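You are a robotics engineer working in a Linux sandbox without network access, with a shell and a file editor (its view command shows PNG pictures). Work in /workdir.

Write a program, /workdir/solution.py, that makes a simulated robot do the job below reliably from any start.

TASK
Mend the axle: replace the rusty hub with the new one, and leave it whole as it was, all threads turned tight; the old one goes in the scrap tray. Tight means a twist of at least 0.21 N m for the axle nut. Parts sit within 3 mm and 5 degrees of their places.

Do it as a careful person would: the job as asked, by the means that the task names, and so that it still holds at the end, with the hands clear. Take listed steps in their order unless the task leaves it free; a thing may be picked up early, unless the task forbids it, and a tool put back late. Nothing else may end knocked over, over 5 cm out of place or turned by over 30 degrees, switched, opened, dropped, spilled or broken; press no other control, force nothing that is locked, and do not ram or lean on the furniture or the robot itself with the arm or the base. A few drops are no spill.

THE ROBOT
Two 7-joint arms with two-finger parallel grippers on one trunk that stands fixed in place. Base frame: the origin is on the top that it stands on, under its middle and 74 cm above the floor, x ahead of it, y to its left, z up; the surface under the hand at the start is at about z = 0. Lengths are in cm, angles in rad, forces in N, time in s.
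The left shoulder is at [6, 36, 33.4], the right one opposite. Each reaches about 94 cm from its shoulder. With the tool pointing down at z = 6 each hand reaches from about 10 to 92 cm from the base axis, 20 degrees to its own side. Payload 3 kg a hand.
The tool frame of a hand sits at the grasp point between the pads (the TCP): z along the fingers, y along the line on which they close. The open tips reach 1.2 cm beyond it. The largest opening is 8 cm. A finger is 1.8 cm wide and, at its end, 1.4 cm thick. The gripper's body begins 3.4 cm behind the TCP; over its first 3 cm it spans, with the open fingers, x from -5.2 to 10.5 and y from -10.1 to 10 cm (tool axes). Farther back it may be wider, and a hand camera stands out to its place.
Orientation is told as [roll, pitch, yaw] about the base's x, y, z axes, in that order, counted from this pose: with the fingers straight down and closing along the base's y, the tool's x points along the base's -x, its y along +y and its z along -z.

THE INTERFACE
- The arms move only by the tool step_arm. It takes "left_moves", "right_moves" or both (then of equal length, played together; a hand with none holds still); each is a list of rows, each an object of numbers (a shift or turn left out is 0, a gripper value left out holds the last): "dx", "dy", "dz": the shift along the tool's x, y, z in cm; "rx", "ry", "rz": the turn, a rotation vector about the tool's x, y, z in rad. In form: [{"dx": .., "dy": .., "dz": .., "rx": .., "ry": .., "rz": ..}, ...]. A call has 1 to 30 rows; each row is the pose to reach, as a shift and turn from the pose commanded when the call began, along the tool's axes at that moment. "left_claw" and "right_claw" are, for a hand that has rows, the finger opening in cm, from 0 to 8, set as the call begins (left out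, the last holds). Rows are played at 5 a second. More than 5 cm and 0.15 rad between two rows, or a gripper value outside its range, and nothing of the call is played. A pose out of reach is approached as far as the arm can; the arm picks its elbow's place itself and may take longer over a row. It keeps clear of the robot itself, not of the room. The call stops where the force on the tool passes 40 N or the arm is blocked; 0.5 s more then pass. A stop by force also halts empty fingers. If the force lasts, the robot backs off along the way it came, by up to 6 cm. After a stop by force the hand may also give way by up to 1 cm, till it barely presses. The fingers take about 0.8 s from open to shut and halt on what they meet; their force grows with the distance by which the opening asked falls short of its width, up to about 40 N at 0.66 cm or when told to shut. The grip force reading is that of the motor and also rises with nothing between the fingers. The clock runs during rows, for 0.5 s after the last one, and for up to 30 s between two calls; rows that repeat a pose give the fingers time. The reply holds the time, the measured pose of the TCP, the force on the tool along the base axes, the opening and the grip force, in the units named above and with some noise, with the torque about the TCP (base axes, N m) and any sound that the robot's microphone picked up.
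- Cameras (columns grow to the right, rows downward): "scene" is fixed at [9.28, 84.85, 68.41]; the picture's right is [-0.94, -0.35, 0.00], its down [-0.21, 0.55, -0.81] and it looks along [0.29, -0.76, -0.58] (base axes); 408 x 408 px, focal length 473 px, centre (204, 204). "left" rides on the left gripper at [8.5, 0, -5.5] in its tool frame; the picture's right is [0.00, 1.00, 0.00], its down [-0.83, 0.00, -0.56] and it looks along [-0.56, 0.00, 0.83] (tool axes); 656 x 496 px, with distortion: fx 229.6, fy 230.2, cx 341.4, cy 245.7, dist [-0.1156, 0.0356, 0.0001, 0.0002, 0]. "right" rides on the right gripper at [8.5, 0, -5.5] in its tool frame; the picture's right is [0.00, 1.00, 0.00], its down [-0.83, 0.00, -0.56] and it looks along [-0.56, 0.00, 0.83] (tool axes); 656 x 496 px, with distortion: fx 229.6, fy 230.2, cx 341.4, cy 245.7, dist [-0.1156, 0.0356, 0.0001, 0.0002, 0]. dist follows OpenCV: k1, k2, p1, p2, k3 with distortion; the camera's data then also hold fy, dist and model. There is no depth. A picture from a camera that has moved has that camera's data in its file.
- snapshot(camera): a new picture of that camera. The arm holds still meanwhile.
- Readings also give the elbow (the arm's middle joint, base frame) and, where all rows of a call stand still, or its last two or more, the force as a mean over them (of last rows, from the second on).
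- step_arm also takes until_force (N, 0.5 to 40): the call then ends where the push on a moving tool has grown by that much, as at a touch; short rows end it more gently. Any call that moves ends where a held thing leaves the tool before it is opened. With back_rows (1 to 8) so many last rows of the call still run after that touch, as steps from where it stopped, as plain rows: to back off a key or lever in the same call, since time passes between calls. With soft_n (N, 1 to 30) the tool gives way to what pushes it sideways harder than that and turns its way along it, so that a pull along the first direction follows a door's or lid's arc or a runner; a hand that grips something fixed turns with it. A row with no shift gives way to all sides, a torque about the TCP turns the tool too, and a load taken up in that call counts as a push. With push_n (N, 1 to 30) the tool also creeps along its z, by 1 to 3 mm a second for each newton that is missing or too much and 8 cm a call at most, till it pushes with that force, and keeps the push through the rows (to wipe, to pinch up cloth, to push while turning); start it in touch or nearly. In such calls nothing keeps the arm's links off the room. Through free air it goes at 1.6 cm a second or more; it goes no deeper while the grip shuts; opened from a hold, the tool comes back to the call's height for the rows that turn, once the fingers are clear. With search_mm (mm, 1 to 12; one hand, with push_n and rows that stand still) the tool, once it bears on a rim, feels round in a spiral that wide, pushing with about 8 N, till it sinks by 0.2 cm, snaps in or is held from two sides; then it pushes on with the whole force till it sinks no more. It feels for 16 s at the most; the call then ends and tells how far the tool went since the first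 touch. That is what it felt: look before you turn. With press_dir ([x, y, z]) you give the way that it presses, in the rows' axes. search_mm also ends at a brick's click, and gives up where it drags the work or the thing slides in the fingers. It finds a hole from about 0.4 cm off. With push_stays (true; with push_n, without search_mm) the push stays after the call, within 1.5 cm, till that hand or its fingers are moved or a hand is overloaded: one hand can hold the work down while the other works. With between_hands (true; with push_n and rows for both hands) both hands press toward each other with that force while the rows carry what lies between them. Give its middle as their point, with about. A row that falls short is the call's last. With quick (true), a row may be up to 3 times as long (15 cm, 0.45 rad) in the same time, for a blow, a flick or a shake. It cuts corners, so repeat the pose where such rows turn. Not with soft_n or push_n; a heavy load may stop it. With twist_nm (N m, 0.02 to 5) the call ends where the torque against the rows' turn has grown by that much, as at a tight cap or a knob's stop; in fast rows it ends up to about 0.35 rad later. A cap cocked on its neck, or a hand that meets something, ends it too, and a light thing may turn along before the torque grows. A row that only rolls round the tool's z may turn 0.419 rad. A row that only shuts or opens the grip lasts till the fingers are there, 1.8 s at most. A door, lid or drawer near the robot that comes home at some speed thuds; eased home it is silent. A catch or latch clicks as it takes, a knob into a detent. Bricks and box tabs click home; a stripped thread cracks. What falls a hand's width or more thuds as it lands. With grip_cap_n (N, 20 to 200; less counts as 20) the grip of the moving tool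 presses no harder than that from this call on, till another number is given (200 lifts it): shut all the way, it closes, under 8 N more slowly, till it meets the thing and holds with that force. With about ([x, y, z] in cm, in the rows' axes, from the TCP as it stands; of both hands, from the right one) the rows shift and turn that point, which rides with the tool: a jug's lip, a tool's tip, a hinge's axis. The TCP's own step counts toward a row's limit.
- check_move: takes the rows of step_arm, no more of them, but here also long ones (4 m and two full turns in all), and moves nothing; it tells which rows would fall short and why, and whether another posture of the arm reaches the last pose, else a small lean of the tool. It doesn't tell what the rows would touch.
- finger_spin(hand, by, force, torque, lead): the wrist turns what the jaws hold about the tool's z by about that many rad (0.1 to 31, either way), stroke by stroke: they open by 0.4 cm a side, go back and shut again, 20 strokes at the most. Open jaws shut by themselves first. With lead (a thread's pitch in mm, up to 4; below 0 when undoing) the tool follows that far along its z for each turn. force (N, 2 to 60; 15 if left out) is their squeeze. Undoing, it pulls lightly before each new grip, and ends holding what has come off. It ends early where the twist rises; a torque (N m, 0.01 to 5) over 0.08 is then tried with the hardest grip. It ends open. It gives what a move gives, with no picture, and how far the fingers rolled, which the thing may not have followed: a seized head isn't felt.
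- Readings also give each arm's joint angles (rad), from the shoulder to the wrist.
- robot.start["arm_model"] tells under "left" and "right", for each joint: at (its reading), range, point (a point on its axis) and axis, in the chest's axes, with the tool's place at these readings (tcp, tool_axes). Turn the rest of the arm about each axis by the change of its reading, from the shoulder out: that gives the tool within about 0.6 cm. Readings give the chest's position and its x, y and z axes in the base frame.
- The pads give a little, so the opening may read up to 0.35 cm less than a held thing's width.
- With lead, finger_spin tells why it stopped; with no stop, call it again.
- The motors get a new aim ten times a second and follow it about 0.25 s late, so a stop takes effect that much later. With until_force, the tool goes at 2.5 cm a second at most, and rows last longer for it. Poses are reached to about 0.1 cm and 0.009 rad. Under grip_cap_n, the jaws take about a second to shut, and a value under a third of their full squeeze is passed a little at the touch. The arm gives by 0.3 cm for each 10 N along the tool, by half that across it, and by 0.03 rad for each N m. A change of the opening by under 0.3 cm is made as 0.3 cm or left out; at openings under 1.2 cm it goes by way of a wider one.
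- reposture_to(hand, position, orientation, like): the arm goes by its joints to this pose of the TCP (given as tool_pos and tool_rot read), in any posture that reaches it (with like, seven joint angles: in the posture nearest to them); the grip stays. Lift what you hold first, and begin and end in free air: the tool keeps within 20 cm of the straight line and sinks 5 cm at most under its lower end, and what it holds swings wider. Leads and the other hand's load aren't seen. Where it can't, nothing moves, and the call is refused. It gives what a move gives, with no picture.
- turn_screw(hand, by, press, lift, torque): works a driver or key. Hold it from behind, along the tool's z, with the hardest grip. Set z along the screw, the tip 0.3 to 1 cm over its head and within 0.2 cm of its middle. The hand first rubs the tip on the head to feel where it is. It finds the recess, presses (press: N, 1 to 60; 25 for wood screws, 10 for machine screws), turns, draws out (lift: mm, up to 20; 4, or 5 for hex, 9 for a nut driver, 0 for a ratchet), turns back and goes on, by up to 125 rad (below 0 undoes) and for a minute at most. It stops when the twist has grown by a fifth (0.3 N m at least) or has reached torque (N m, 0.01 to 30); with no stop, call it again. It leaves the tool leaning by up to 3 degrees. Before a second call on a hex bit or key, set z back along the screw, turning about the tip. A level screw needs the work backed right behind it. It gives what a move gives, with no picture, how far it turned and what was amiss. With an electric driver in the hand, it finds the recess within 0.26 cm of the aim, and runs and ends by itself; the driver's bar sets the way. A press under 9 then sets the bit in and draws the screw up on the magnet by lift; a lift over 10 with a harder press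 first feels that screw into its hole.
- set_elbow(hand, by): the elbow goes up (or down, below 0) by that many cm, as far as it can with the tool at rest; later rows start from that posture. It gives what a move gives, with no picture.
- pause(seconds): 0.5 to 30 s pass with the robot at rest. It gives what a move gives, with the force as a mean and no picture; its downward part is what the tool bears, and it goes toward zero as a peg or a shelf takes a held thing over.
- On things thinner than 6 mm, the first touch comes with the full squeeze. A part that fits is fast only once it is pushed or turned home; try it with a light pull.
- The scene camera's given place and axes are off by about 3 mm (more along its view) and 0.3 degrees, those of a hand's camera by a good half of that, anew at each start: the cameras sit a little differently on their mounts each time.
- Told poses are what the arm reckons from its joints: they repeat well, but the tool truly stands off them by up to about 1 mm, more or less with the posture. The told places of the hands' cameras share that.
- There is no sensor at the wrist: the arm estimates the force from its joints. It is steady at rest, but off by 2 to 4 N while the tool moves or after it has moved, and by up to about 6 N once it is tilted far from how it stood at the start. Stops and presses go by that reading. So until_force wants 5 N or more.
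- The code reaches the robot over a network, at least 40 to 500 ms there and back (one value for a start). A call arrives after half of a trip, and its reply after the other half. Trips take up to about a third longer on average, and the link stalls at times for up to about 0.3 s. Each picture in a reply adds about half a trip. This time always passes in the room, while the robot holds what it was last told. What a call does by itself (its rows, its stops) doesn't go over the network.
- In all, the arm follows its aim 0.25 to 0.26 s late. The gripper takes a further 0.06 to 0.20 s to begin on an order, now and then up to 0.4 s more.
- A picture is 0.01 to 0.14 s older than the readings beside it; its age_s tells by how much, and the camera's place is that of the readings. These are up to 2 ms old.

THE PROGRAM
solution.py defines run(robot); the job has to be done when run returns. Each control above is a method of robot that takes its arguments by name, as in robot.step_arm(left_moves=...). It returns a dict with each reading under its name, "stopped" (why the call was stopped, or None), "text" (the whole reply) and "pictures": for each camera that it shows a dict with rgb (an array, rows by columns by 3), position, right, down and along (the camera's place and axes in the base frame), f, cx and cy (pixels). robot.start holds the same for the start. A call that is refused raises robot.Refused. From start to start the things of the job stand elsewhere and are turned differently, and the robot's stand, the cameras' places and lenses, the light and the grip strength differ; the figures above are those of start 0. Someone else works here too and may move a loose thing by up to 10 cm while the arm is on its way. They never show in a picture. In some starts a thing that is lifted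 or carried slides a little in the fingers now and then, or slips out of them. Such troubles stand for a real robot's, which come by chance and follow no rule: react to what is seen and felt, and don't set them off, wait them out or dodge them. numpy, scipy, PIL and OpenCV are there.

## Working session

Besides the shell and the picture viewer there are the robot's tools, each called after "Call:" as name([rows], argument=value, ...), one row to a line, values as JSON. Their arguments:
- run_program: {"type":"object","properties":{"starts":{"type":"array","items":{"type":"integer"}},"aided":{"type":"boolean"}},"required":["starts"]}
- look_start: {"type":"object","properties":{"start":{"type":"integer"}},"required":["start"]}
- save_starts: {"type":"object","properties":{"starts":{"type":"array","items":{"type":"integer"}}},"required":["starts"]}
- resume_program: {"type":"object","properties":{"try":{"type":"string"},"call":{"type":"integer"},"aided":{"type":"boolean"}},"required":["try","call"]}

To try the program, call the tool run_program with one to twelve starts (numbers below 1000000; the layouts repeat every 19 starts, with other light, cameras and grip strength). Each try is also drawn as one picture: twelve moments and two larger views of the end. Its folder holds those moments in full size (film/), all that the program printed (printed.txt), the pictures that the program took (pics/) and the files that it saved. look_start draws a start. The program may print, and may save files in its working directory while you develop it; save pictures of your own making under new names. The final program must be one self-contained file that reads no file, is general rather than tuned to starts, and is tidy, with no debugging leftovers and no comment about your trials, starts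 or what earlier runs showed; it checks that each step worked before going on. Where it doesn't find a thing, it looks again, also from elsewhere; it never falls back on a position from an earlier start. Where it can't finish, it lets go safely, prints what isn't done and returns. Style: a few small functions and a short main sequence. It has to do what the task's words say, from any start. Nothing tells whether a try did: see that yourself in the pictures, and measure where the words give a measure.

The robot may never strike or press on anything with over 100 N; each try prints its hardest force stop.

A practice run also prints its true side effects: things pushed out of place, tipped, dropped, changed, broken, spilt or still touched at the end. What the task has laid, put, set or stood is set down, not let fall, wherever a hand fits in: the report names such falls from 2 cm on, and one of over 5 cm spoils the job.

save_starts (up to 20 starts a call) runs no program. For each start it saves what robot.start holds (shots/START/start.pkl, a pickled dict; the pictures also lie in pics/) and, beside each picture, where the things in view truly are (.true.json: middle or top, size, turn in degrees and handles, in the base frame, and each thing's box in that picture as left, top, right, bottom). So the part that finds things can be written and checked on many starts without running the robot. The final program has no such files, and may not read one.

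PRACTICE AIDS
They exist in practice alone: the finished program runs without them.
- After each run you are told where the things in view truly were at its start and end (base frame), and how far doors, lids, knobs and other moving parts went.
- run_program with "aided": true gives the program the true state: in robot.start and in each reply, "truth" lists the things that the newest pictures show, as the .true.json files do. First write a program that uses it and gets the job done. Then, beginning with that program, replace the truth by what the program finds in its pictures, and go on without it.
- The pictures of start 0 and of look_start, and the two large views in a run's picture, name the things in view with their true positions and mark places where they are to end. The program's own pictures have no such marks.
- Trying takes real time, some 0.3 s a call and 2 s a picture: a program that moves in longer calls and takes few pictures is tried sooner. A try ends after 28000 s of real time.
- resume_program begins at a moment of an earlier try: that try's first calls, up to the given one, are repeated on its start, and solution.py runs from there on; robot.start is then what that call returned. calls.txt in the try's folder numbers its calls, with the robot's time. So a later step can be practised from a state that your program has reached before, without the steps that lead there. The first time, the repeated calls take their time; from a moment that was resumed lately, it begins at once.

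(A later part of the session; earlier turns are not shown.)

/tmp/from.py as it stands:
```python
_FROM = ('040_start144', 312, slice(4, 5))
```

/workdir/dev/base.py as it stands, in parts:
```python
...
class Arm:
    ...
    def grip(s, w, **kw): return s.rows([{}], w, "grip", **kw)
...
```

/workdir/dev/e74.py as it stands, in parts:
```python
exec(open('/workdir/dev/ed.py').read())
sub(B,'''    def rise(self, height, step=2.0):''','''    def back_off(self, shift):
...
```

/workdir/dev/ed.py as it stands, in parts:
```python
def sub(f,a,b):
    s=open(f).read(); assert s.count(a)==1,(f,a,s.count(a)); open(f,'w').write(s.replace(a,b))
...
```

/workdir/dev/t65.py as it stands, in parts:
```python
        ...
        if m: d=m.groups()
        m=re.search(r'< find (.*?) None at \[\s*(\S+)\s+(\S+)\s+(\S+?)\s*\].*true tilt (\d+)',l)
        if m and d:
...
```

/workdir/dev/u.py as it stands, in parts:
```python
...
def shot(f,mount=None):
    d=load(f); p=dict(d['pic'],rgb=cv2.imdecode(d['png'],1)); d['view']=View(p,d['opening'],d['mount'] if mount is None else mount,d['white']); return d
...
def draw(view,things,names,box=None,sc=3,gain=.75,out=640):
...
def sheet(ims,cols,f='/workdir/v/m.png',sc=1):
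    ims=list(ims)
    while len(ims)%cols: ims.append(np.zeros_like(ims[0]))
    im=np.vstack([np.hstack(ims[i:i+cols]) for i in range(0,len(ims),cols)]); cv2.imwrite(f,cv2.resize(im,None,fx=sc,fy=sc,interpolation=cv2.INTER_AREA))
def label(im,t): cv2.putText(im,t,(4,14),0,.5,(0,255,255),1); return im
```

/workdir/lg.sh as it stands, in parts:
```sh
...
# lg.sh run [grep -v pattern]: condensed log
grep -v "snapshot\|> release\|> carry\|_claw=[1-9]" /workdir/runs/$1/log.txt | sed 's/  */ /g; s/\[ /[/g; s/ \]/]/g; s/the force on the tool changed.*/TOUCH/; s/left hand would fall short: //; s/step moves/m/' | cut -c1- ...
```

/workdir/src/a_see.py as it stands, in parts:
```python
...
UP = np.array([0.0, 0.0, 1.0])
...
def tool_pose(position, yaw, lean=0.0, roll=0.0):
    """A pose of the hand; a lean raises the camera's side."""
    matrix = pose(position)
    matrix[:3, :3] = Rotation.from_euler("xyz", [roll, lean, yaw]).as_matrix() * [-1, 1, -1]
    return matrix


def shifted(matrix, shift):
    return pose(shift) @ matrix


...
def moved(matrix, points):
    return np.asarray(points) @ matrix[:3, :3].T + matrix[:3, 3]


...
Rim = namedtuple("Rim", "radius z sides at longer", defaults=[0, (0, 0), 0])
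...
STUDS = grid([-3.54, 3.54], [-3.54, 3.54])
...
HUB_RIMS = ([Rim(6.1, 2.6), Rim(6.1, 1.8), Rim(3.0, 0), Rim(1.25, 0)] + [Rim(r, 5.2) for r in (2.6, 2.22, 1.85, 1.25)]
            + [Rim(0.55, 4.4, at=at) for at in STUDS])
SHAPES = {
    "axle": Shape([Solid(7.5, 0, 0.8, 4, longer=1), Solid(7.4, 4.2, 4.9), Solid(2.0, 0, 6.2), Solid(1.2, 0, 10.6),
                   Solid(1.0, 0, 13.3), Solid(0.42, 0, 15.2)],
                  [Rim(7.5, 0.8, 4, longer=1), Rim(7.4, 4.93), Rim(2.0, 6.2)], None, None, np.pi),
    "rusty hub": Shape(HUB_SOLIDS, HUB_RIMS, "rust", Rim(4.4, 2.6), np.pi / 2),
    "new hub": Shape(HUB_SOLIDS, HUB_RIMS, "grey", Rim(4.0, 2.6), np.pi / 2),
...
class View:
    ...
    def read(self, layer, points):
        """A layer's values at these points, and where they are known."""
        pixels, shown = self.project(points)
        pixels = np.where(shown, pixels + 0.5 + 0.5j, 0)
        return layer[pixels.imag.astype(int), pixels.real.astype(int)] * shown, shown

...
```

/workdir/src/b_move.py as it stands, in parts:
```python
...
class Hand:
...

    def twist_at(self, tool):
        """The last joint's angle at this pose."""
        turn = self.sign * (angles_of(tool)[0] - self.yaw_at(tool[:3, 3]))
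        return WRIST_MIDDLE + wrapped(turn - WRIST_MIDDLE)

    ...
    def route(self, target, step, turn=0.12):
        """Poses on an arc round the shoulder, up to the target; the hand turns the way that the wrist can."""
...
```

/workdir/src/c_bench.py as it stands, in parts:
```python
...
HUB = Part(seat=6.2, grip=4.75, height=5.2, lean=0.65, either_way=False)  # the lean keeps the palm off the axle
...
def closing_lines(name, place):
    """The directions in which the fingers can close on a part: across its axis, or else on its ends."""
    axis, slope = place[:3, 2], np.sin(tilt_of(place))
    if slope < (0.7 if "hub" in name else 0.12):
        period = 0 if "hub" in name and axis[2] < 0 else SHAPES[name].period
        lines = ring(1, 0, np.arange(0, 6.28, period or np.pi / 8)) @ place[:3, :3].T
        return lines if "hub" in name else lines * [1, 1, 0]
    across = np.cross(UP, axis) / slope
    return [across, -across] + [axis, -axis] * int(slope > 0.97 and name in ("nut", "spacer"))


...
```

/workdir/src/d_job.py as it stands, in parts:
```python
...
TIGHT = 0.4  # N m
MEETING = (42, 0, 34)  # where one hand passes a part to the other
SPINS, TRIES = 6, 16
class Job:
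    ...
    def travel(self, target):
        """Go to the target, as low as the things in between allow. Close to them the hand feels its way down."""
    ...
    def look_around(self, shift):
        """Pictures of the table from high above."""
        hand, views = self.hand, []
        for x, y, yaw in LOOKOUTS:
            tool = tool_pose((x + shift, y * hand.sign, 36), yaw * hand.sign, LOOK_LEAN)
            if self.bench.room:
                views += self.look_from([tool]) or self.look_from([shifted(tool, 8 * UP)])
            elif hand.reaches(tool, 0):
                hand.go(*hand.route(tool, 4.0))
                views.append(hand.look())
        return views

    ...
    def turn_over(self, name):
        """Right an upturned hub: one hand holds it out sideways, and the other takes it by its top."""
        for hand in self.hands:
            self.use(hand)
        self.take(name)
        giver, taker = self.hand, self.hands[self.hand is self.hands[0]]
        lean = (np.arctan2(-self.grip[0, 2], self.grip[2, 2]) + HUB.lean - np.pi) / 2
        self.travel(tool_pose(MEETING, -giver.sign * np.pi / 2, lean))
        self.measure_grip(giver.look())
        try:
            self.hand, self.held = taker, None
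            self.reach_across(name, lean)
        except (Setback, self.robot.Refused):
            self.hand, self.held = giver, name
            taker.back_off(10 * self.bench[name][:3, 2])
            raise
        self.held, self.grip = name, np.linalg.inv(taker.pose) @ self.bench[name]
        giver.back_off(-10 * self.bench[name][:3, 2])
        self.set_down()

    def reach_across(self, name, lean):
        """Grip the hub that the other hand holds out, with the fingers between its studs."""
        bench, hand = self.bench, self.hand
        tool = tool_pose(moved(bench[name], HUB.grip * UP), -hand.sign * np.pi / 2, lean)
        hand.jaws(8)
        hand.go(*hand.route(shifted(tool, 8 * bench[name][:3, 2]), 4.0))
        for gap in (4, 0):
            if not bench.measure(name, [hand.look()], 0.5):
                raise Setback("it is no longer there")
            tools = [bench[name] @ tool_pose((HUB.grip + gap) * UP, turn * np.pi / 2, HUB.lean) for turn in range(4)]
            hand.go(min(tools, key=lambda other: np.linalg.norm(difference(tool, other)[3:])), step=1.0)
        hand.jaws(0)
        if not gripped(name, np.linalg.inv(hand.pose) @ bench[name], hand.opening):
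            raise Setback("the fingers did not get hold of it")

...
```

```bash
cd /workdir && cat > dev/t67.py <<'E'
exec(open('/workdir/dev/u.py').read())
ims=[]
for n in (62,64,66,75):
    d=shot(f'/workdir/runs/041_start144/v{n:03d}.pkl'); v=d['view']
    ims.append(label(draw(v,d['things'],['new hub'],box=(90,0,496),out=480),str(n)))
sheet(ims,2)
E
python3 dev/t67.py; grep -v "> release\|> carry" runs/041_start144/log.txt | sed 's/  */ /g; s/\[ /[/g; s/ \]/]/g; s/the force on the tool changed.*/TOUCH/; s/step moves/m/; s/true tilt/T/' | awk '$1>=21 && $1<38' | grep -v "snapshot\|> check\|> take\|> put_on" | cut -c1-175
```

```text
 21 850.1 m=3 [55.72 14.05 8.36] [-0.01 0.65 -0.89] F [-4. 2. -1.] op 8.01 
 22 852.4 m=9 force=8 [55.76 14.02 5.19] [-0.01 0.65 -0.89] F [-2. 3. -2.] op 8.01 
 23 852.4 measure new hub True m=0.88 at [55.71 13.98 2.6] yaw 27 tilt 180 ERR [0.01 0.08 -0.] T 180 yaw -164.0
 24 854.0 m=3 [55.7 13.96 5.2] [0.01 0.65 -0.7] F [-3. 2. -1.] op 8.01 
 25 855.7 m=1 _claw=0 [55.7 13.96 5.19] [0.01 0.65 -0.7] F [-2. 2. -0.] op 5.98 
 26 856.6 m=2 [55.7 13.97 6.69] [0.01 0.65 -0.7] F [-3. 1. -12.] op 5.98 
 27 862.2 m=24 [41.99 0.07 33.98] [-0. -0.92 -1.57] F [0. 1. -13.] op 5.8 q [0.1 -0.3 0.5 2.5 1.4 0.9 -1.9] 
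 28 862.2 grip new hub False e=-0.00 change [0. 0. 0. 0. 0. 0.] at [42.01 -2.53 33.98] yaw -0 tilt 90 ERR [0.01 -0.63 2.28] T 153 yaw 138.0
 29 867.4 stepR moves=22 [41.98 -12.63 33.89] [-0. -0.92 1.57] F [3. -1. -1.] op 8.01 q [1.3 -0.8 -0.9 2.8 0.4 0.5 -1.5] 
 30 867.4 measure new hub False m=0.07 at [42.01 -2.53 33.98] yaw -0 tilt 90 ERR [0.01 -0.83 2.38] T 158 yaw 137.0
 31 869.3 m=4 [42.02 0.05 34.02] [-0. -0.92 -1.57] F [-0. 2. -13.] op 5.8 
 32 874.3 m=22 [42.02 0.06 34.03] [-0. -0.92 -1.57] F [-0. 2. -13.] op 5.8 
 32 874.3 SETBACK it is no longer there
 32 874.3 > recover new hub 
 33 875.3 m=2 [42.02 0.08 35.44] [-0. -0.92 -1.57] F [0. 2. -13.] op 5.8 
 33 875.3 > set_down new hub 
 35 884.1 m=23 [50.81 12.07 8.17] [0. -0.39 0.98] F [0. 2. -12.] op 5.8 q [-1.3 -1.1 2. 2.3 1. 0.7 1.] 
 36 886.4 set_ by=20 [50.69 12.07 8.06] [0.01 -0.4 0.97] F [-1. -3. -13.] op 5.8 q [-1.9 -0.5 2.5 2.4 -0.3 0.5 1.9] 
 37 886.4 grip new hub False e=0.04 change [0. 0. 0. 0. 0. 0.] at [51.94 13.95 6.77] yaw 134 tilt 120 ERR [1.34 1.85 2.07] T 170 yaw -79.0
```

View /workdir/v/m.png

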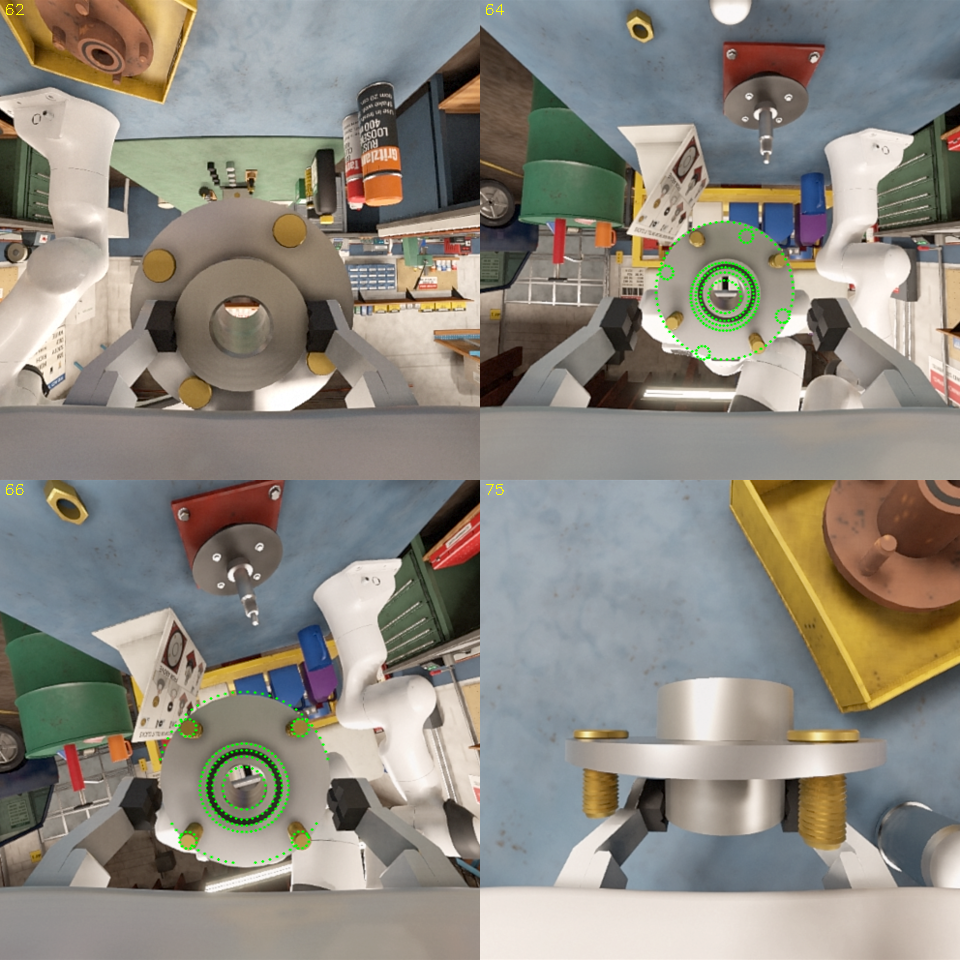

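```bash
cd /workdir && cat > dev/e75.py <<'E'
exec(open('/workdir/dev/ed.py').read())
sub(A,'''            + [Rim(0.55, 4.4, at=at) for at in STUDS])''','''            + [Rim(r, z, at=at) for r, z in ((0.55, 4.4), (0.9, 1.62)) for at in STUDS])''')
sub(C,'''        period = 0 if "hub" in name and axis[2] < 0 else SHAPES[name].period''','''        period = 0 if name == "rusty hub" and axis[2] < 0 else SHAPES[name].period''')
sub(D,'MEETING = (42, 0, 34)','MEETING = (38, 0, 40)')
sub(D,'''        lean = (np.arctan2(-self.grip[0, 2], self.grip[2, 2]) + HUB.lean - np.pi) / 2
        self.travel(tool_pose(MEETING, -giver.sign * np.pi / 2, lean))
''','''        self.travel(giver.on_edge(MEETING, np.arctan2(-self.grip[0, 2], self.grip[2, 2])))
''')
sub(D,'self.reach_across(name, lean)','self.reach_across(name)')
sub(D,'def reach_across(self, name, lean):','def reach_across(self, name):')
sub(D,'''        tool = tool_pose(moved(bench[name], HUB.grip * UP), -hand.sign * np.pi / 2, lean)
''','''        tool = hand.on_edge(moved(bench[name], (HUB.grip + 8) * UP), HUB.lean)
''')
sub(D,'hand.route(shifted(tool, 8 * bench[name][:3, 2]), 4.0)','hand.route(tool, 4.0)')
sub(B,'''    def twist_at(self, tool):''','''    def on_edge(self, point, lean):
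        """The pose that holds a part, gripped at this lean, level towards the other arm.

        One finger is above the other, so that the part's weight cannot swivel it.
        """
        return tool_pose(point, -self.sign * lean, 0, -self.sign * np.pi / 2)

    def twist_at(self, tool):''')
E
python3 dev/e75.py; cat dev/groups.py dev/bench.py; ./mk.sh src/z_debug.py src/x_resume.py /tmp/from.py
```

```text
exec(open('/workdir/dev/u.py').read())
import collections
G=[]
for run in sorted(glob.glob('/workdir/runs/03[2-9]_*')+glob.glob('/workdir/runs/04*')):
    gs=collections.defaultdict(list)
    for f in sorted(glob.glob(run+'/v*.pkl')):
        d=load(f)
        if 'look_round' in d['stack'] and d.get('group') and d.get('who'):
            gs[d['group'][0]].append((int(f[-7:-4]),d['who'],d['group'][1],truth(d,d['who']),d['things']))
    for k,g in gs.items():
        name=g[0][1]; t=next((x[3] for x in g if x[3]),None)
        if len(g)<2 or name in g[0][4] or name=='tray': continue
        near=g[0][2]-middle(name,pose()); dist=np.hypot(*(near[:2]-t['centre'][:2])) if t else 99
        G.append(dict(run=run.split('/')[-1],ns=[x[0] for x in g],name=name,near=near,t=t,dist=dist))
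pickle.dump(G,open('/workdir/dev/groups.pkl','wb'))
c=collections.Counter((g['name'],'true' if g['dist']<3.5 else 'false' if g['dist']>8 else 'mid',g['t'] and g['dist']<3.5 and 30*round(g['t']['tilt']/30)) for g in G)
for k in sorted(c,key=str): print(k,c[k])
import os; os.environ['OMP_NUM_THREADS']=os.environ['OPENBLAS_NUM_THREADS']='1'
exec(open('/workdir/dev/u.py').read())
cv2.setNumThreads(1)
from multiprocessing import Pool
G=[g for g in load('/workdir/dev/groups.pkl') if g['name'].replace(' ','') in sys.argv[1].split(',')]
sel=eval('lambda g,tilt,dist:'+(sys.argv[2] if len(sys.argv)>2 else 'True'))
G=[g for g in G if sel(g,g['t']['tilt'] if g['t'] else -1,g['dist'])]
import collections; cnt=collections.Counter(); K=int(os.environ.get('K',2)); G2=[]
for g in sorted(G,key=lambda g:g['dist']):
    key=(g['run'],g['name'],tuple(np.round(g['t']['centre'])) if g['dist']<5 else 0); cnt[key]+=1
    if cnt[key]<=K: G2.append(g)
G=G2
def one(g):
    j,d=fakejob(g['run'],g['ns'][0]); views=[shot(f"/workdir/runs/{g['run']}/v{n:03d}.pkl")['view'] for n in g['ns']]
    if os.environ.get('TRAY'):
        for n in g['ns']:
            t=truth(load(f"/workdir/runs/{g['run']}/v{n:03d}.pkl"),'tray')
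            if t: j.bench['tray']=pose((*t['centre'][:2],0),np.radians(t['yaw'])*UP)
    t0=time.time(); m,p=j.bench.recognise(g['name'],g['near'],views); t=g['t']; e=99; dt=0
    if p is not None and t:
        e=np.linalg.norm(middle(g['name'],p)-t['centre']); dt=np.degrees(tilt_of(p))-t['tilt']
        if g['name']=='spacer': dt=min(abs(dt),abs(180-np.degrees(tilt_of(p))-t['tilt']))
    return m,e,dt,time.time()-t0,p
with Pool(os.cpu_count()) as P: R=P.map(one,G,chunksize=2)
pickle.dump((G,R),open('/workdir/dev/last.pkl','wb'))
import collections; C=collections.defaultdict(list)
for g,(m,e,dt,tt,p) in zip(G,R):
    kind='false' if e>2.5 and g['dist']>5 else 'true %d'%(45*round(g['t']['tilt']/45)); bad=kind!='false' and (e>0.45 or abs(dt)>8)
    C[g['name'],kind].append((round(m,2),f"{m:.2f}"+(f"!{g['run'][1:3]}.{g['run'][9:]}.{g['ns'][0]}(e{e:.1f},t{dt:.0f})" if bad else '')))
for k in sorted(C):
    v=[x[1] for x in sorted(C[k])]
    if k[1]=='false': print(k,len(v),*v[-12:])
    else: print(k,len(v),*[x for i,x in enumerate(v) if i<8 or '!' in x or i==len(v)//2 or i==len(v)-1])
print('time',np.mean([r[3] for r in R]).round(1),np.max([r[3] for r in R]).round(1))
1483 solution.py
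```

Call:
resume_program(try="040_start144", call=312, aided=true)

```text
start 144: the program ran to its end; ended at 978 s after 81 calls; force stops 0; side effects: none; picture: runs/042_start144/film.png
truly, at the start (base frame, cm): new hub middle [32.0, 32.1, 2.6], turned 7.0 degrees; dust cap middle [35.0, 14.0, 13.7], turned -90.0 degrees; rusty hub middle [35.0, 14.0, 8.8], turned -90.0 degrees; scrap tray top [24.1, -15.2, 0.4], turned -120.0 degrees; wheel hub leaflet middle [58.5, 48.4, 13.3], turned -89.0 degrees; rust loosener can middle [68.0, -29.0, 11.0], turned -110.0 degrees
truly, at the end (base frame, cm): new hub middle [35.0, 14.0, 8.8], turned 88.0 degrees; thrust spacer middle [53.5, -7.5, 0.5], turned -125.0 degrees; axle nut middle [53.6, 2.9, 0.7], turned -64.0 degrees; dust cap middle [41.7, -2.6, 2.2], turned -79.0 degrees; rusty hub middle [23.9, -15.4, 3.0], turned -147.0 degrees; scrap tray top [24.1, -15.2, 0.4], turned -120.0 degrees; scrap tray middle [24.1, -15.2, 1.8], turned -120.0 degrees; wheel hub leaflet middle [58.5, 48.4, 13.3], turned -89.0 degrees
done
```

```bash
cd /workdir && cp -r src src_v7 && cat mk.sh && wc -l src/*.py && cat src/a_see.py
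```

```text
#!/bin/sh
# mk.sh [debug files...]: build solution.py
cd /workdir; cat src/a_see.py src/b_move.py src/c_bench.py src/d_job.py "$@" > solution.py; python3 -m py_compile solution.py && wc -l solution.py
  410 src/a_see.py
  222 src/b_move.py
  248 src/c_bench.py
  503 src/d_job.py
   37 src/x_capdata.py
   14 src/x_data.py
   11 src/x_flip.py
    9 src/x_hub.py
   28 src/x_resume.py
   23 src/x_right.py
   19 src/y_drops.py
   71 src/z_debug.py
 1595 total
"""Mend the axle: strip it, scrap the rusty hub and build it up again on the new one.

One arm works at a time, guided by its own camera. Lengths are in cm, angles in rad.
A pose is a 4 x 4 matrix; a part's own frame has its origin in the middle of its underside.
"""
from collections import namedtuple
from contextlib import suppress
from itertools import islice, product, repeat

import cv2
import numpy as np
from scipy import ndimage
from scipy.optimize import least_squares
from scipy.spatial.transform import Rotation

UP = np.array([0.0, 0.0, 1.0])


class Setback(Exception):
    """A step did not work and can be tried again."""


class GiveUp(Exception):
    """The job cannot be finished."""


# ---------------------------------------------------------------- poses

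def pose(position=(0, 0, 0), turn=(0, 0, 0)):
    """The pose with this position and rotation vector."""
    matrix = np.eye(4)
    matrix[:3, :3] = Rotation.from_rotvec(turn).as_matrix()
    matrix[:3, 3] = position
    return matrix


def tool_pose(position, yaw, lean=0.0, roll=0.0):
    """A pose of the hand; a lean raises the camera's side."""
    matrix = pose(position)
    matrix[:3, :3] = Rotation.from_euler("xyz", [roll, lean, yaw]).as_matrix() * [-1, 1, -1]
    return matrix


def shifted(matrix, shift):
    return pose(shift) @ matrix


def difference(start, end):
    """The shift and the rotation vector from one pose to the other."""
    turn = Rotation.from_matrix(end[:3, :3] @ start[:3, :3].T).as_rotvec()
    return np.r_[end[:3, 3] - start[:3, 3], turn]


def blend(start, end, share):
    """The pose that lies this share of the way from start to end."""
    change = share * difference(np.eye(4), np.linalg.inv(start) @ end)
    return start @ pose(change[:3], change[3:])


def moved(matrix, points):
    return np.asarray(points) @ matrix[:3, :3].T + matrix[:3, 3]


def heading(vector):
    return np.arctan2(vector[1], vector[0])


def lying(place):
    """Whether a thing's axis is nearer to level than to plumb."""
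    return abs(place[2, 2]) < 0.5


def wrapped(angle, period=2 * np.pi):
    return (angle + period / 2) % period - period / 2


def grid(*axes):
    return np.stack(np.meshgrid(*axes, indexing="ij"), -1).reshape(-1, len(axes))


def ring(radius, z, angles, sides=0):
    """Points on a circle, or on a polygon with a flat that far out along x."""
    if sides:
        radius = radius / np.cos(wrapped(angles, 2 * np.pi / sides))
    return np.c_[radius * np.cos(angles), radius * np.sin(angles), np.full(len(angles), z)]


def around(count):
    return (np.arange(count) + 0.5) * 2 * np.pi / count


# ---------------------------------------------------------------- the things

# Solids and rims are round, or have so many sides; they may lie off the axis, or be longer at both ends along y.
Solid = namedtuple("Solid", "radius low high sides at longer bore", defaults=[0, (0, 0), 0, -np.inf])
Rim = namedtuple("Rim", "radius z sides at longer", defaults=[0, (0, 0), 0])
Shape = namedtuple("Shape", "solids rims colour skin period")

STUDS = grid([-3.54, 3.54], [-3.54, 3.54])
HUB_SOLIDS = ([Solid(2.6, 0, 5.2), Solid(3.0, 0, 1.8), Solid(6.1, 1.8, 2.6)]
              + [Solid(0.55, 2.6, 4.4, at=at) for at in STUDS])
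HUB_RIMS = ([Rim(6.1, 2.6), Rim(6.1, 1.8), Rim(3.0, 0), Rim(1.25, 0)] + [Rim(r, 5.2) for r in (2.6, 2.22, 1.85, 1.25)]
            + [Rim(r, z, at=at) for r, z in ((0.55, 4.4), (0.9, 1.62)) for at in STUDS])
SHAPES = {
    "axle": Shape([Solid(7.5, 0, 0.8, 4, longer=1), Solid(7.4, 4.2, 4.9), Solid(2.0, 0, 6.2), Solid(1.2, 0, 10.6),
                   Solid(1.0, 0, 13.3), Solid(0.42, 0, 15.2)],
                  [Rim(7.5, 0.8, 4, longer=1), Rim(7.4, 4.93), Rim(2.0, 6.2)], None, None, np.pi),
    "rusty hub": Shape(HUB_SOLIDS, HUB_RIMS, "rust", Rim(4.4, 2.6), np.pi / 2),
    "new hub": Shape(HUB_SOLIDS, HUB_RIMS, "grey", Rim(4.0, 2.6), np.pi / 2),
    "spacer": Shape([Solid(1.8, 0, 0.9)], [Rim(1.8, 0), Rim(1.8, 0.9), Rim(1.07, 0.9)],
                    "grey", Rim(1.4, 0.45), 0),
    "nut": Shape([Solid(1.5, 0, 1.3, 6)], [Rim(1.5, 0.1, 6), Rim(1.5, 1.3, 6), Rim(1.0, 0), Rim(1.0, 1.4)],
                 "yellow", Rim(1.25, 0.7), np.pi / 3),
    "cap": Shape([Solid(2.35, 0, 3.9), Solid(2.2, 0, 4.27)],
                 [Rim(2.12, 0.03), Rim(2.2, 4.27), Rim(2.55, 0.35), Rim(2.35, 3.9)], "grey", Rim(1.2, 2.15), 0),
    "tray": Shape([Solid(9.5, 0, 0.4, 4), Solid(9.5, 0, 3.5, 4, bore=9.1)], [Rim(9.5, 3.5, 4)],
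                  "yellow", Rim(8.5, 2.0, 4), np.pi / 2),
}


def rim_points(rim, angles):
    points = ring(rim.radius, rim.z, angles, rim.sides)
    return points + np.r_[rim.at, 0] + np.sign(points) * [0, rim.longer, 0]


def corners(solid, margin=0, headroom=0):
    """Points round both ends of a solid."""
    return np.vstack([rim_points(Rim(solid.radius + margin, z, solid.sides, solid.at, solid.longer), around(24))
                      for z in (solid.low, solid.high + headroom)])


def skin_of(name, place):
    """Points at which a thing shows its colour."""
    return moved(place, rim_points(SHAPES[name].skin, around(8)))


def distance_to(things, points):
    """How far each point lies outside the nearest of these things (below 0: inside)."""
    nearest = np.full(points.shape[:-1], np.inf)
    for name, place in things.items():
        x, y, z = np.moveaxis(moved(np.linalg.inv(place), points), -1, 0)
        for solid in SHAPES[name].solids:
            across = x - solid.at[0], np.maximum(abs(y - solid.at[1]) - solid.longer, 0)
            out = np.hypot(*across)
            if solid.sides:
                out = out * np.cos(wrapped(heading(across), 2 * np.pi / solid.sides))
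            out = np.maximum(out - solid.radius, solid.bore - out)
            over = np.maximum(solid.low - z, z - solid.high)
            gap = np.where((out > 0) & (over > 0), np.hypot(out, over), np.maximum(out, over))
            nearest = np.minimum(nearest, gap)
    return nearest


def unhidden(points, eye, things):
    """Which of the points the eye sees past these things."""
    towards = (eye - points) / np.linalg.norm(eye - points, axis=1, keepdims=True)
    return (distance_to(things, points[:, None] + towards[:, None] * np.geomspace(0.2, 12, 20)[:, None]) > -0.04).all(1)


def outline(name, things, eye, spacing, gleams=(-0.5, 0, 0.5)):
    """Pairs of close points along those edges of a thing that the eye sees, in the thing's frame.

    The cap's wall shows by its flanks. A lying cap shows by its two ends and by gleams, a lying nut by its corners.
    """
    shape, place, pairs = SHAPES[name], things[name], []
    for rim in shape.rims[:2] if name == "cap" and lying(place) else shape.rims:
        angles = around(12 * int(np.clip(rim.radius / spacing / 2, 1, 6)))
        pairs.append(np.stack([rim_points(rim, angles + d) for d in (0, 0.01)], 1))
    wall, seen_from = shape.solids[0], moved(np.linalg.inv(place), eye)
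    if name == "cap" and np.hypot(*seen_from[:2]) > 2 * wall.radius:
        flank = np.arccos(wall.radius / np.hypot(*seen_from[:2]))
        angles = heading(seen_from) + np.r_[-flank, flank, gleams * int(lying(place))]
        for z in np.arange(wall.low + 0.8, wall.high, spacing):
            pairs.append(np.stack([ring(wall.radius, z + d, angles) for d in (0, 0.02)], 1))
    if name == "nut" and lying(place):
        pairs += [np.stack([ring(wall.radius, z + d, around(6), 6) for d in (0, 0.02)], 1) for z in (0.4, 0.7, 1.0)]
    pairs = np.concatenate(pairs)
    return pairs[unhidden(moved(place, pairs[:, 0]), eye, things)]


# ---------------------------------------------------------------- pictures

class View:
    """A picture of the hand's camera, with its colours and edges."""

    def __init__(self, picture, opening, mount, white):
        self.picture, self.opening, self.mount = picture, opening, mount
        self.eye = np.array(picture["position"])
        self.axes = np.array([picture["right"], picture["down"], picture["along"]])
        rgb = picture["rgb"].astype(np.float32) / np.float32(white)
        red, green, blue = cv2.split(cv2.GaussianBlur(rgb, (0, 0), 1.0) + 4)
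        warmth = (red - blue) / (red + blue)
        table = (warmth < -0.08) & (warmth > -0.45) & (blue > green) & (green > 1.08 * red)
        self.layers = {"table": table, "grey": ~table & (abs(warmth) < 0.22),
                       "rust": (warmth > 0.22) & (2 * green < red + blue),
                       "yellow": (warmth > 0.22) & (2 * green >= red + blue)}
        self.layers["hollow"] = self.layers["grey"] & (green < 0.9 * np.median(green[:300]))
        self.tone = cv2.GaussianBlur(np.sqrt(rgb), (0, 0), 0.8)
        du, dv = (cv2.Scharr(self.tone, -1, *order, scale=1 / 32) for order in ((1, 0), (0, 1)))
        uu, vv, uv = (cv2.GaussianBlur(p.sum(2), (0, 0), 1.0) for p in (du * du, dv * dv, du * dv))
        self.slant = ((uu - vv + 2j * uv) / (uu + vv + 0.15)).astype(np.complex64)

    def project(self, points, mount=None):
        """The pixels of these points, and whether they are in the picture and clear of the hand."""
        mount = self.mount if mount is None else mount
        x, y, depth = np.moveaxis(moved(pose(mount[:3], mount[3:]), (points - self.eye) @ self.axes.T), -1, 0)
        x, y = x / np.maximum(depth, 0.1), y / np.maximum(depth, 0.1)
        lens, square = self.picture, x * x + y * y
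        k1, k2, p1, p2, k3 = lens["dist"]
        gain = 1 + square * (k1 + square * (k2 + square * k3))
        u = lens["f"] * (x * gain + 2 * p1 * x * y + p2 * (square + 2 * x * x)) + lens["cx"]
        v = lens["fy"] * (y * gain + 2 * p2 * x * y + p1 * (square + 2 * y * y)) + lens["cy"]
        rows, columns = self.slant.shape
        inner, outer = (self.opening / 2 - 0.2) / 10.8, (self.opening / 2 + 1.9) * (0.075 + 0.11 * y)
        hand = (y > 0.68) | ((y > 0.22) & (abs(x) > inner) & (abs(x) < outer + 0.25 * (y - 0.22)))
        shown = (depth > 1) & (square < 4) & (u > 2) & (u < columns - 3) & (v > 2) & (v < rows - 3) & ~hand
        return u + 1j * v, shown

    def read(self, layer, points):
        """A layer's values at these points, and where they are known."""
        pixels, shown = self.project(points)
        pixels = np.where(shown, pixels + 0.5 + 0.5j, 0)
        return layer[pixels.imag.astype(int), pixels.real.astype(int)] * shown, shown

    def edge_match(self, pairs):
        """Near 1 where the picture has an edge along a pair of points, around 0 elsewhere."""
        along = np.diff(self.project(pairs)[0])[..., 0]
        slant, shown = self.read(self.slant, pairs[..., 0, :])
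        return -(slant * np.exp(-2j * np.angle(along))).real, shown

    def edges_near(self, pairs, reach):
        """The strongest edge across each pair: which pairs have one, its pixel and its normal."""
        pixels, shown = self.project(pairs)
        normals = 1j * np.exp(1j * np.angle(pixels[:, 1] - pixels[:, 0]))
        steps = np.arange(-reach - 0.5, reach + 0.6, 0.25)
        line = pixels[:, :1] + normals[:, None] * steps
        tones = np.stack([ndimage.map_coordinates(channel, [line.imag, line.real], order=1, mode="nearest")
                          for channel in cv2.split(self.tone)], -1)
        rise = ndimage.gaussian_filter1d(np.linalg.norm(tones[:, 4:] - tones[:, :-4], axis=2), 1.5, mode="nearest")
        best = rise.argmax(1)
        found = shown[:, 0] & (best > 0) & (best < rise.shape[1] - 1) & (rise.max(1) > 0.3)
        return found, (pixels[:, 0] + normals * steps[2:-2][best])[found], normals[found]


def share(readings):
    """The mean of what several views read, along the last axis; what is mostly unseen counts less."""
    total = sum(values.sum(-1) for values, _ in readings)
    count = sum(shown.sum(-1) for _, shown in readings)
    return total / np.maximum(count, 0.6 * readings[0][1].shape[-1] * min(len(readings), 2) + 1e-9)


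def colour_share(name, place, views, shifts=np.zeros(3)):
    """How much of a thing at this place, or shifted from it, shows the thing's colour."""
    skin = skin_of(name, place) + shifts[..., None, :]
    if name == "cap":  # its sides mirror the table
        skin = skin + 1.9 * UP
    return share([view.read(view.layers[SHAPES[name].colour], skin) for view in views])


def side_match(name, place, views):
    """A small gain or loss by the marks that tell a part's ends apart.

    These are the new hub's brass studs, the cap's hollow mouth and the dark corners of the nut's underside.
    """
    signs, top = [0.0], SHAPES[name].solids[-1].high
    for view, (z, outward) in product(views, ((0, -1), (top, 1))):
        eye = moved(np.linalg.inv(place), view.eye) - z * UP
        if outward * eye[2] < 0.2 * np.linalg.norm(eye):
            continue
        if name == "new hub" and outward > 0:
            brass, shown = view.read(view.layers["yellow"], moved(place, np.c_[STUDS, np.full(4, 3.8)]))
            signs.extend(4.0 * brass[shown] - 2)
        if name == "cap":
            hollow, shown = view.read(view.layers["hollow"], moved(place, ring(1.2, z, around(8))))
            signs.extend(outward * (1 - 2.0 * hollow[shown]))
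        if name == "nut":
            corner, face = (view.read(view.tone[..., 0], moved(place, ring(r, z, around(6))))[0] for r in (1.58, 1.25))
            signs.extend(outward * np.clip(6 * (corner - 0.8 * face) / (face + 1e-6), -1, 1))
    return 0.15 * np.mean(signs)


def edge_share(name, things, views, shifts=np.zeros(3), least=20):
    """How well the pictures show the outline of a thing at its place, or shifted from it.

    It counts for less where fewer than least points of it are seen in a picture.
    """
    outlines = [moved(things[name], outline(name, things, view.eye, 0.5)) for view in views]
    readings = [view.edge_match(pairs + shifts[..., None, None, :]) for view, pairs in zip(views, outlines)]
    count = sum(shown.sum(-1) for _, shown in readings)
    return sum(values.sum(-1) for values, _ in readings) / np.maximum(count, least * len(views))


def shows_through(name, place, others, views):
    """How well the pictures show those edges of the other things that a thing at this place would hide."""
    values = [np.zeros(5 * len(views))]
    for view, other in product(views, others):
        pairs = moved(others[other], outline(other, others, view.eye, 0.2, ()))
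        match, shown = view.edge_match(pairs[~unhidden(pairs[:, 0], view.eye, {name: place})])
        values.append(match[shown])
    return np.concatenate(values).mean()


def fit(names, things, views, spread, mount_spread=None, reaches=(4, 2.5, 1.5, 1.5)):
    """Move the named things as one till their edges lie on those in the pictures.

    spread says how far off they may be: across their axis, along it and in tilt. With mount_spread
    the camera's mount is corrected as well. Edges are sought within reaches, in pixels. Returns the new places.
    """
    first, mount, (across, along, tilt) = things[names[0]], views[0].mount, spread
    scales = np.r_[across, across, along, tilt, tilt, 0.1 * bool(SHAPES[names[0]].period), mount_spread or []]
    relative = {name: np.linalg.inv(first) @ things[name] for name in names}
    start, values = mount.copy(), np.zeros(len(scales))

    def state(values):
        change = values * scales
        return first @ pose(change[:3], change[3:6]), start + change[6:] if mount_spread else start

    def misfit(values):
        place, mounted = state(values)
        gaps = [((view.project(moved(place, points), mounted)[0] - pixels) / normals).real
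                for view, points, pixels, normals in sightings]
        gaps = np.concatenate(gaps)
        return np.r_[np.sign(gaps) * np.sqrt(np.log1p((gaps / max(0.5, reach / 8)) ** 2)) * 0.5, values]

    places = {name: things[name] for name in names}
    for reach in reaches:
        sightings = []
        for view in views:
            pairs = np.concatenate([moved(relative[name], outline(name, things | places, view.eye, 0.2, ()))
                                    for name in names])
            found, pixels, normals = view.edges_near(moved(places[names[0]], pairs), reach)
            sightings.append((view, pairs[found, 0], pixels, normals))
        values = least_squares(misfit, values, max_nfev=12).x
        place, mount[:] = state(values)
        places = {name: place @ relative[name] for name in names}
    return places


def best_shift(name, things, views, shifts):
    """The thing's place, shifted to where its outline matches best."""
    return shifted(things[name], shifts[edge_share(name, things, views, shifts).argmax()])


def best_turn(name, things, views):
    """The thing's place, turned about its own axis to where its outline matches best."""
    period = SHAPES[name].period
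    turns = [things[name] @ pose(turn=angle * UP) for angle in np.arange(-period / 2, period / 2, 0.05)]
    return max(turns, key=lambda turn: edge_share(name, things | {name: turn}, views, least=500), default=things[name])


def matches(name, rest, spots, views):
    """How well the pictures show a thing that lies in this way, at each of the spots."""
    colour, scores = colour_share(name, rest, views, spots), np.zeros(len(spots))
    likely = np.argsort(-colour)[:min(3000, max(1, np.sum(colour > 0.4)))]
    eyes = [view.eye - spots[0] if np.ptp(spots[:, 0]) < 10 else 100 * UP for view in views]
    readings = [view.edge_match(moved(rest, outline(name, {name: rest}, eye, 0.7)) + spots[likely, None, None])
                for view, eye in zip(views, eyes)]
    scores[likely] = share(readings) * np.minimum(colour[likely] / 0.7, 1)
    return scores


def search(name, rests, spots, views):
    """The best place among the spots for each of these ways to lie, the likeliest first."""
    scores = np.array([matches(name, rest, spots, views) for rest in rests])
    return [shifted(rests[way], spots[scores[way].argmax()]) for way in np.argsort(-scores.max(1))]


class Room:
    """Where the table is bare, and what else stands on it.

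    Space is empty above every point behind which some picture shows the table or a known thing.
    The unseen space beside the table counts as taken.
    """

    CORNER, SIZE = np.array([-8, -55, 0]), (92, 140, 54)

    def __init__(self, views, things):
        cells = grid(*map(np.arange, self.SIZE)) + self.CORNER
        empty = np.any([view.read(self.open_ground(view, things), cells)[0] for view in views], 0).reshape(self.SIZE)
        empty[..., 29] = True
        heights, table = empty.argmax(2), np.zeros(self.SIZE[:2], np.uint8)
        cv2.fillConvexPoly(table, cv2.convexHull(cv2.findNonZero(np.uint8(heights == 0))), 1)
        inner = ndimage.binary_erosion(table, iterations=2)
        covered = ndimage.binary_opening(inner & (heights > 0))
        heights = np.where(ndimage.distance_transform_edt(1 - table) > 7, 36, heights * covered)
        self.gaps = ndimage.distance_transform_edt(np.arange(self.SIZE[2]) >= heights[..., None])
        self.bare = ndimage.distance_transform_edt(inner & ~covered)

    @staticmethod
    def open_ground(view, things):
        ground = cv2.morphologyEx(np.uint8(view.layers["table"]), cv2.MORPH_OPEN, np.ones((5, 5)))
        for name, place in things.items():
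            for solid in SHAPES[name].solids:
                pixels, shown = view.project(moved(place, corners(solid, 1.2, 2)))
                if shown.any():
                    cv2.fillConvexPoly(ground, cv2.convexHull(np.int32(np.c_[pixels.real, pixels.imag][shown])), 1)
        return ground

    def gap(self, points):
        """The distance from these points to the nearest obstacle."""
        return ndimage.map_coordinates(self.gaps, np.moveaxis(points - self.CORNER, -1, 0), order=1, mode="nearest")

    def in_sight(self, points, eye):
        """Whether the eye sees these points well clear of all obstacles."""
        rays = points[..., None, :] + np.linspace(0, 0.8, 16)[:, None] * (eye - points)[..., None, :]
        return self.gap(rays).min(-1) > 2

    def bare_around(self, points):
        """How far the table is bare around these points."""
        return ndimage.map_coordinates(self.bare, (points - self.CORNER)[:, :2].T, order=1)
```

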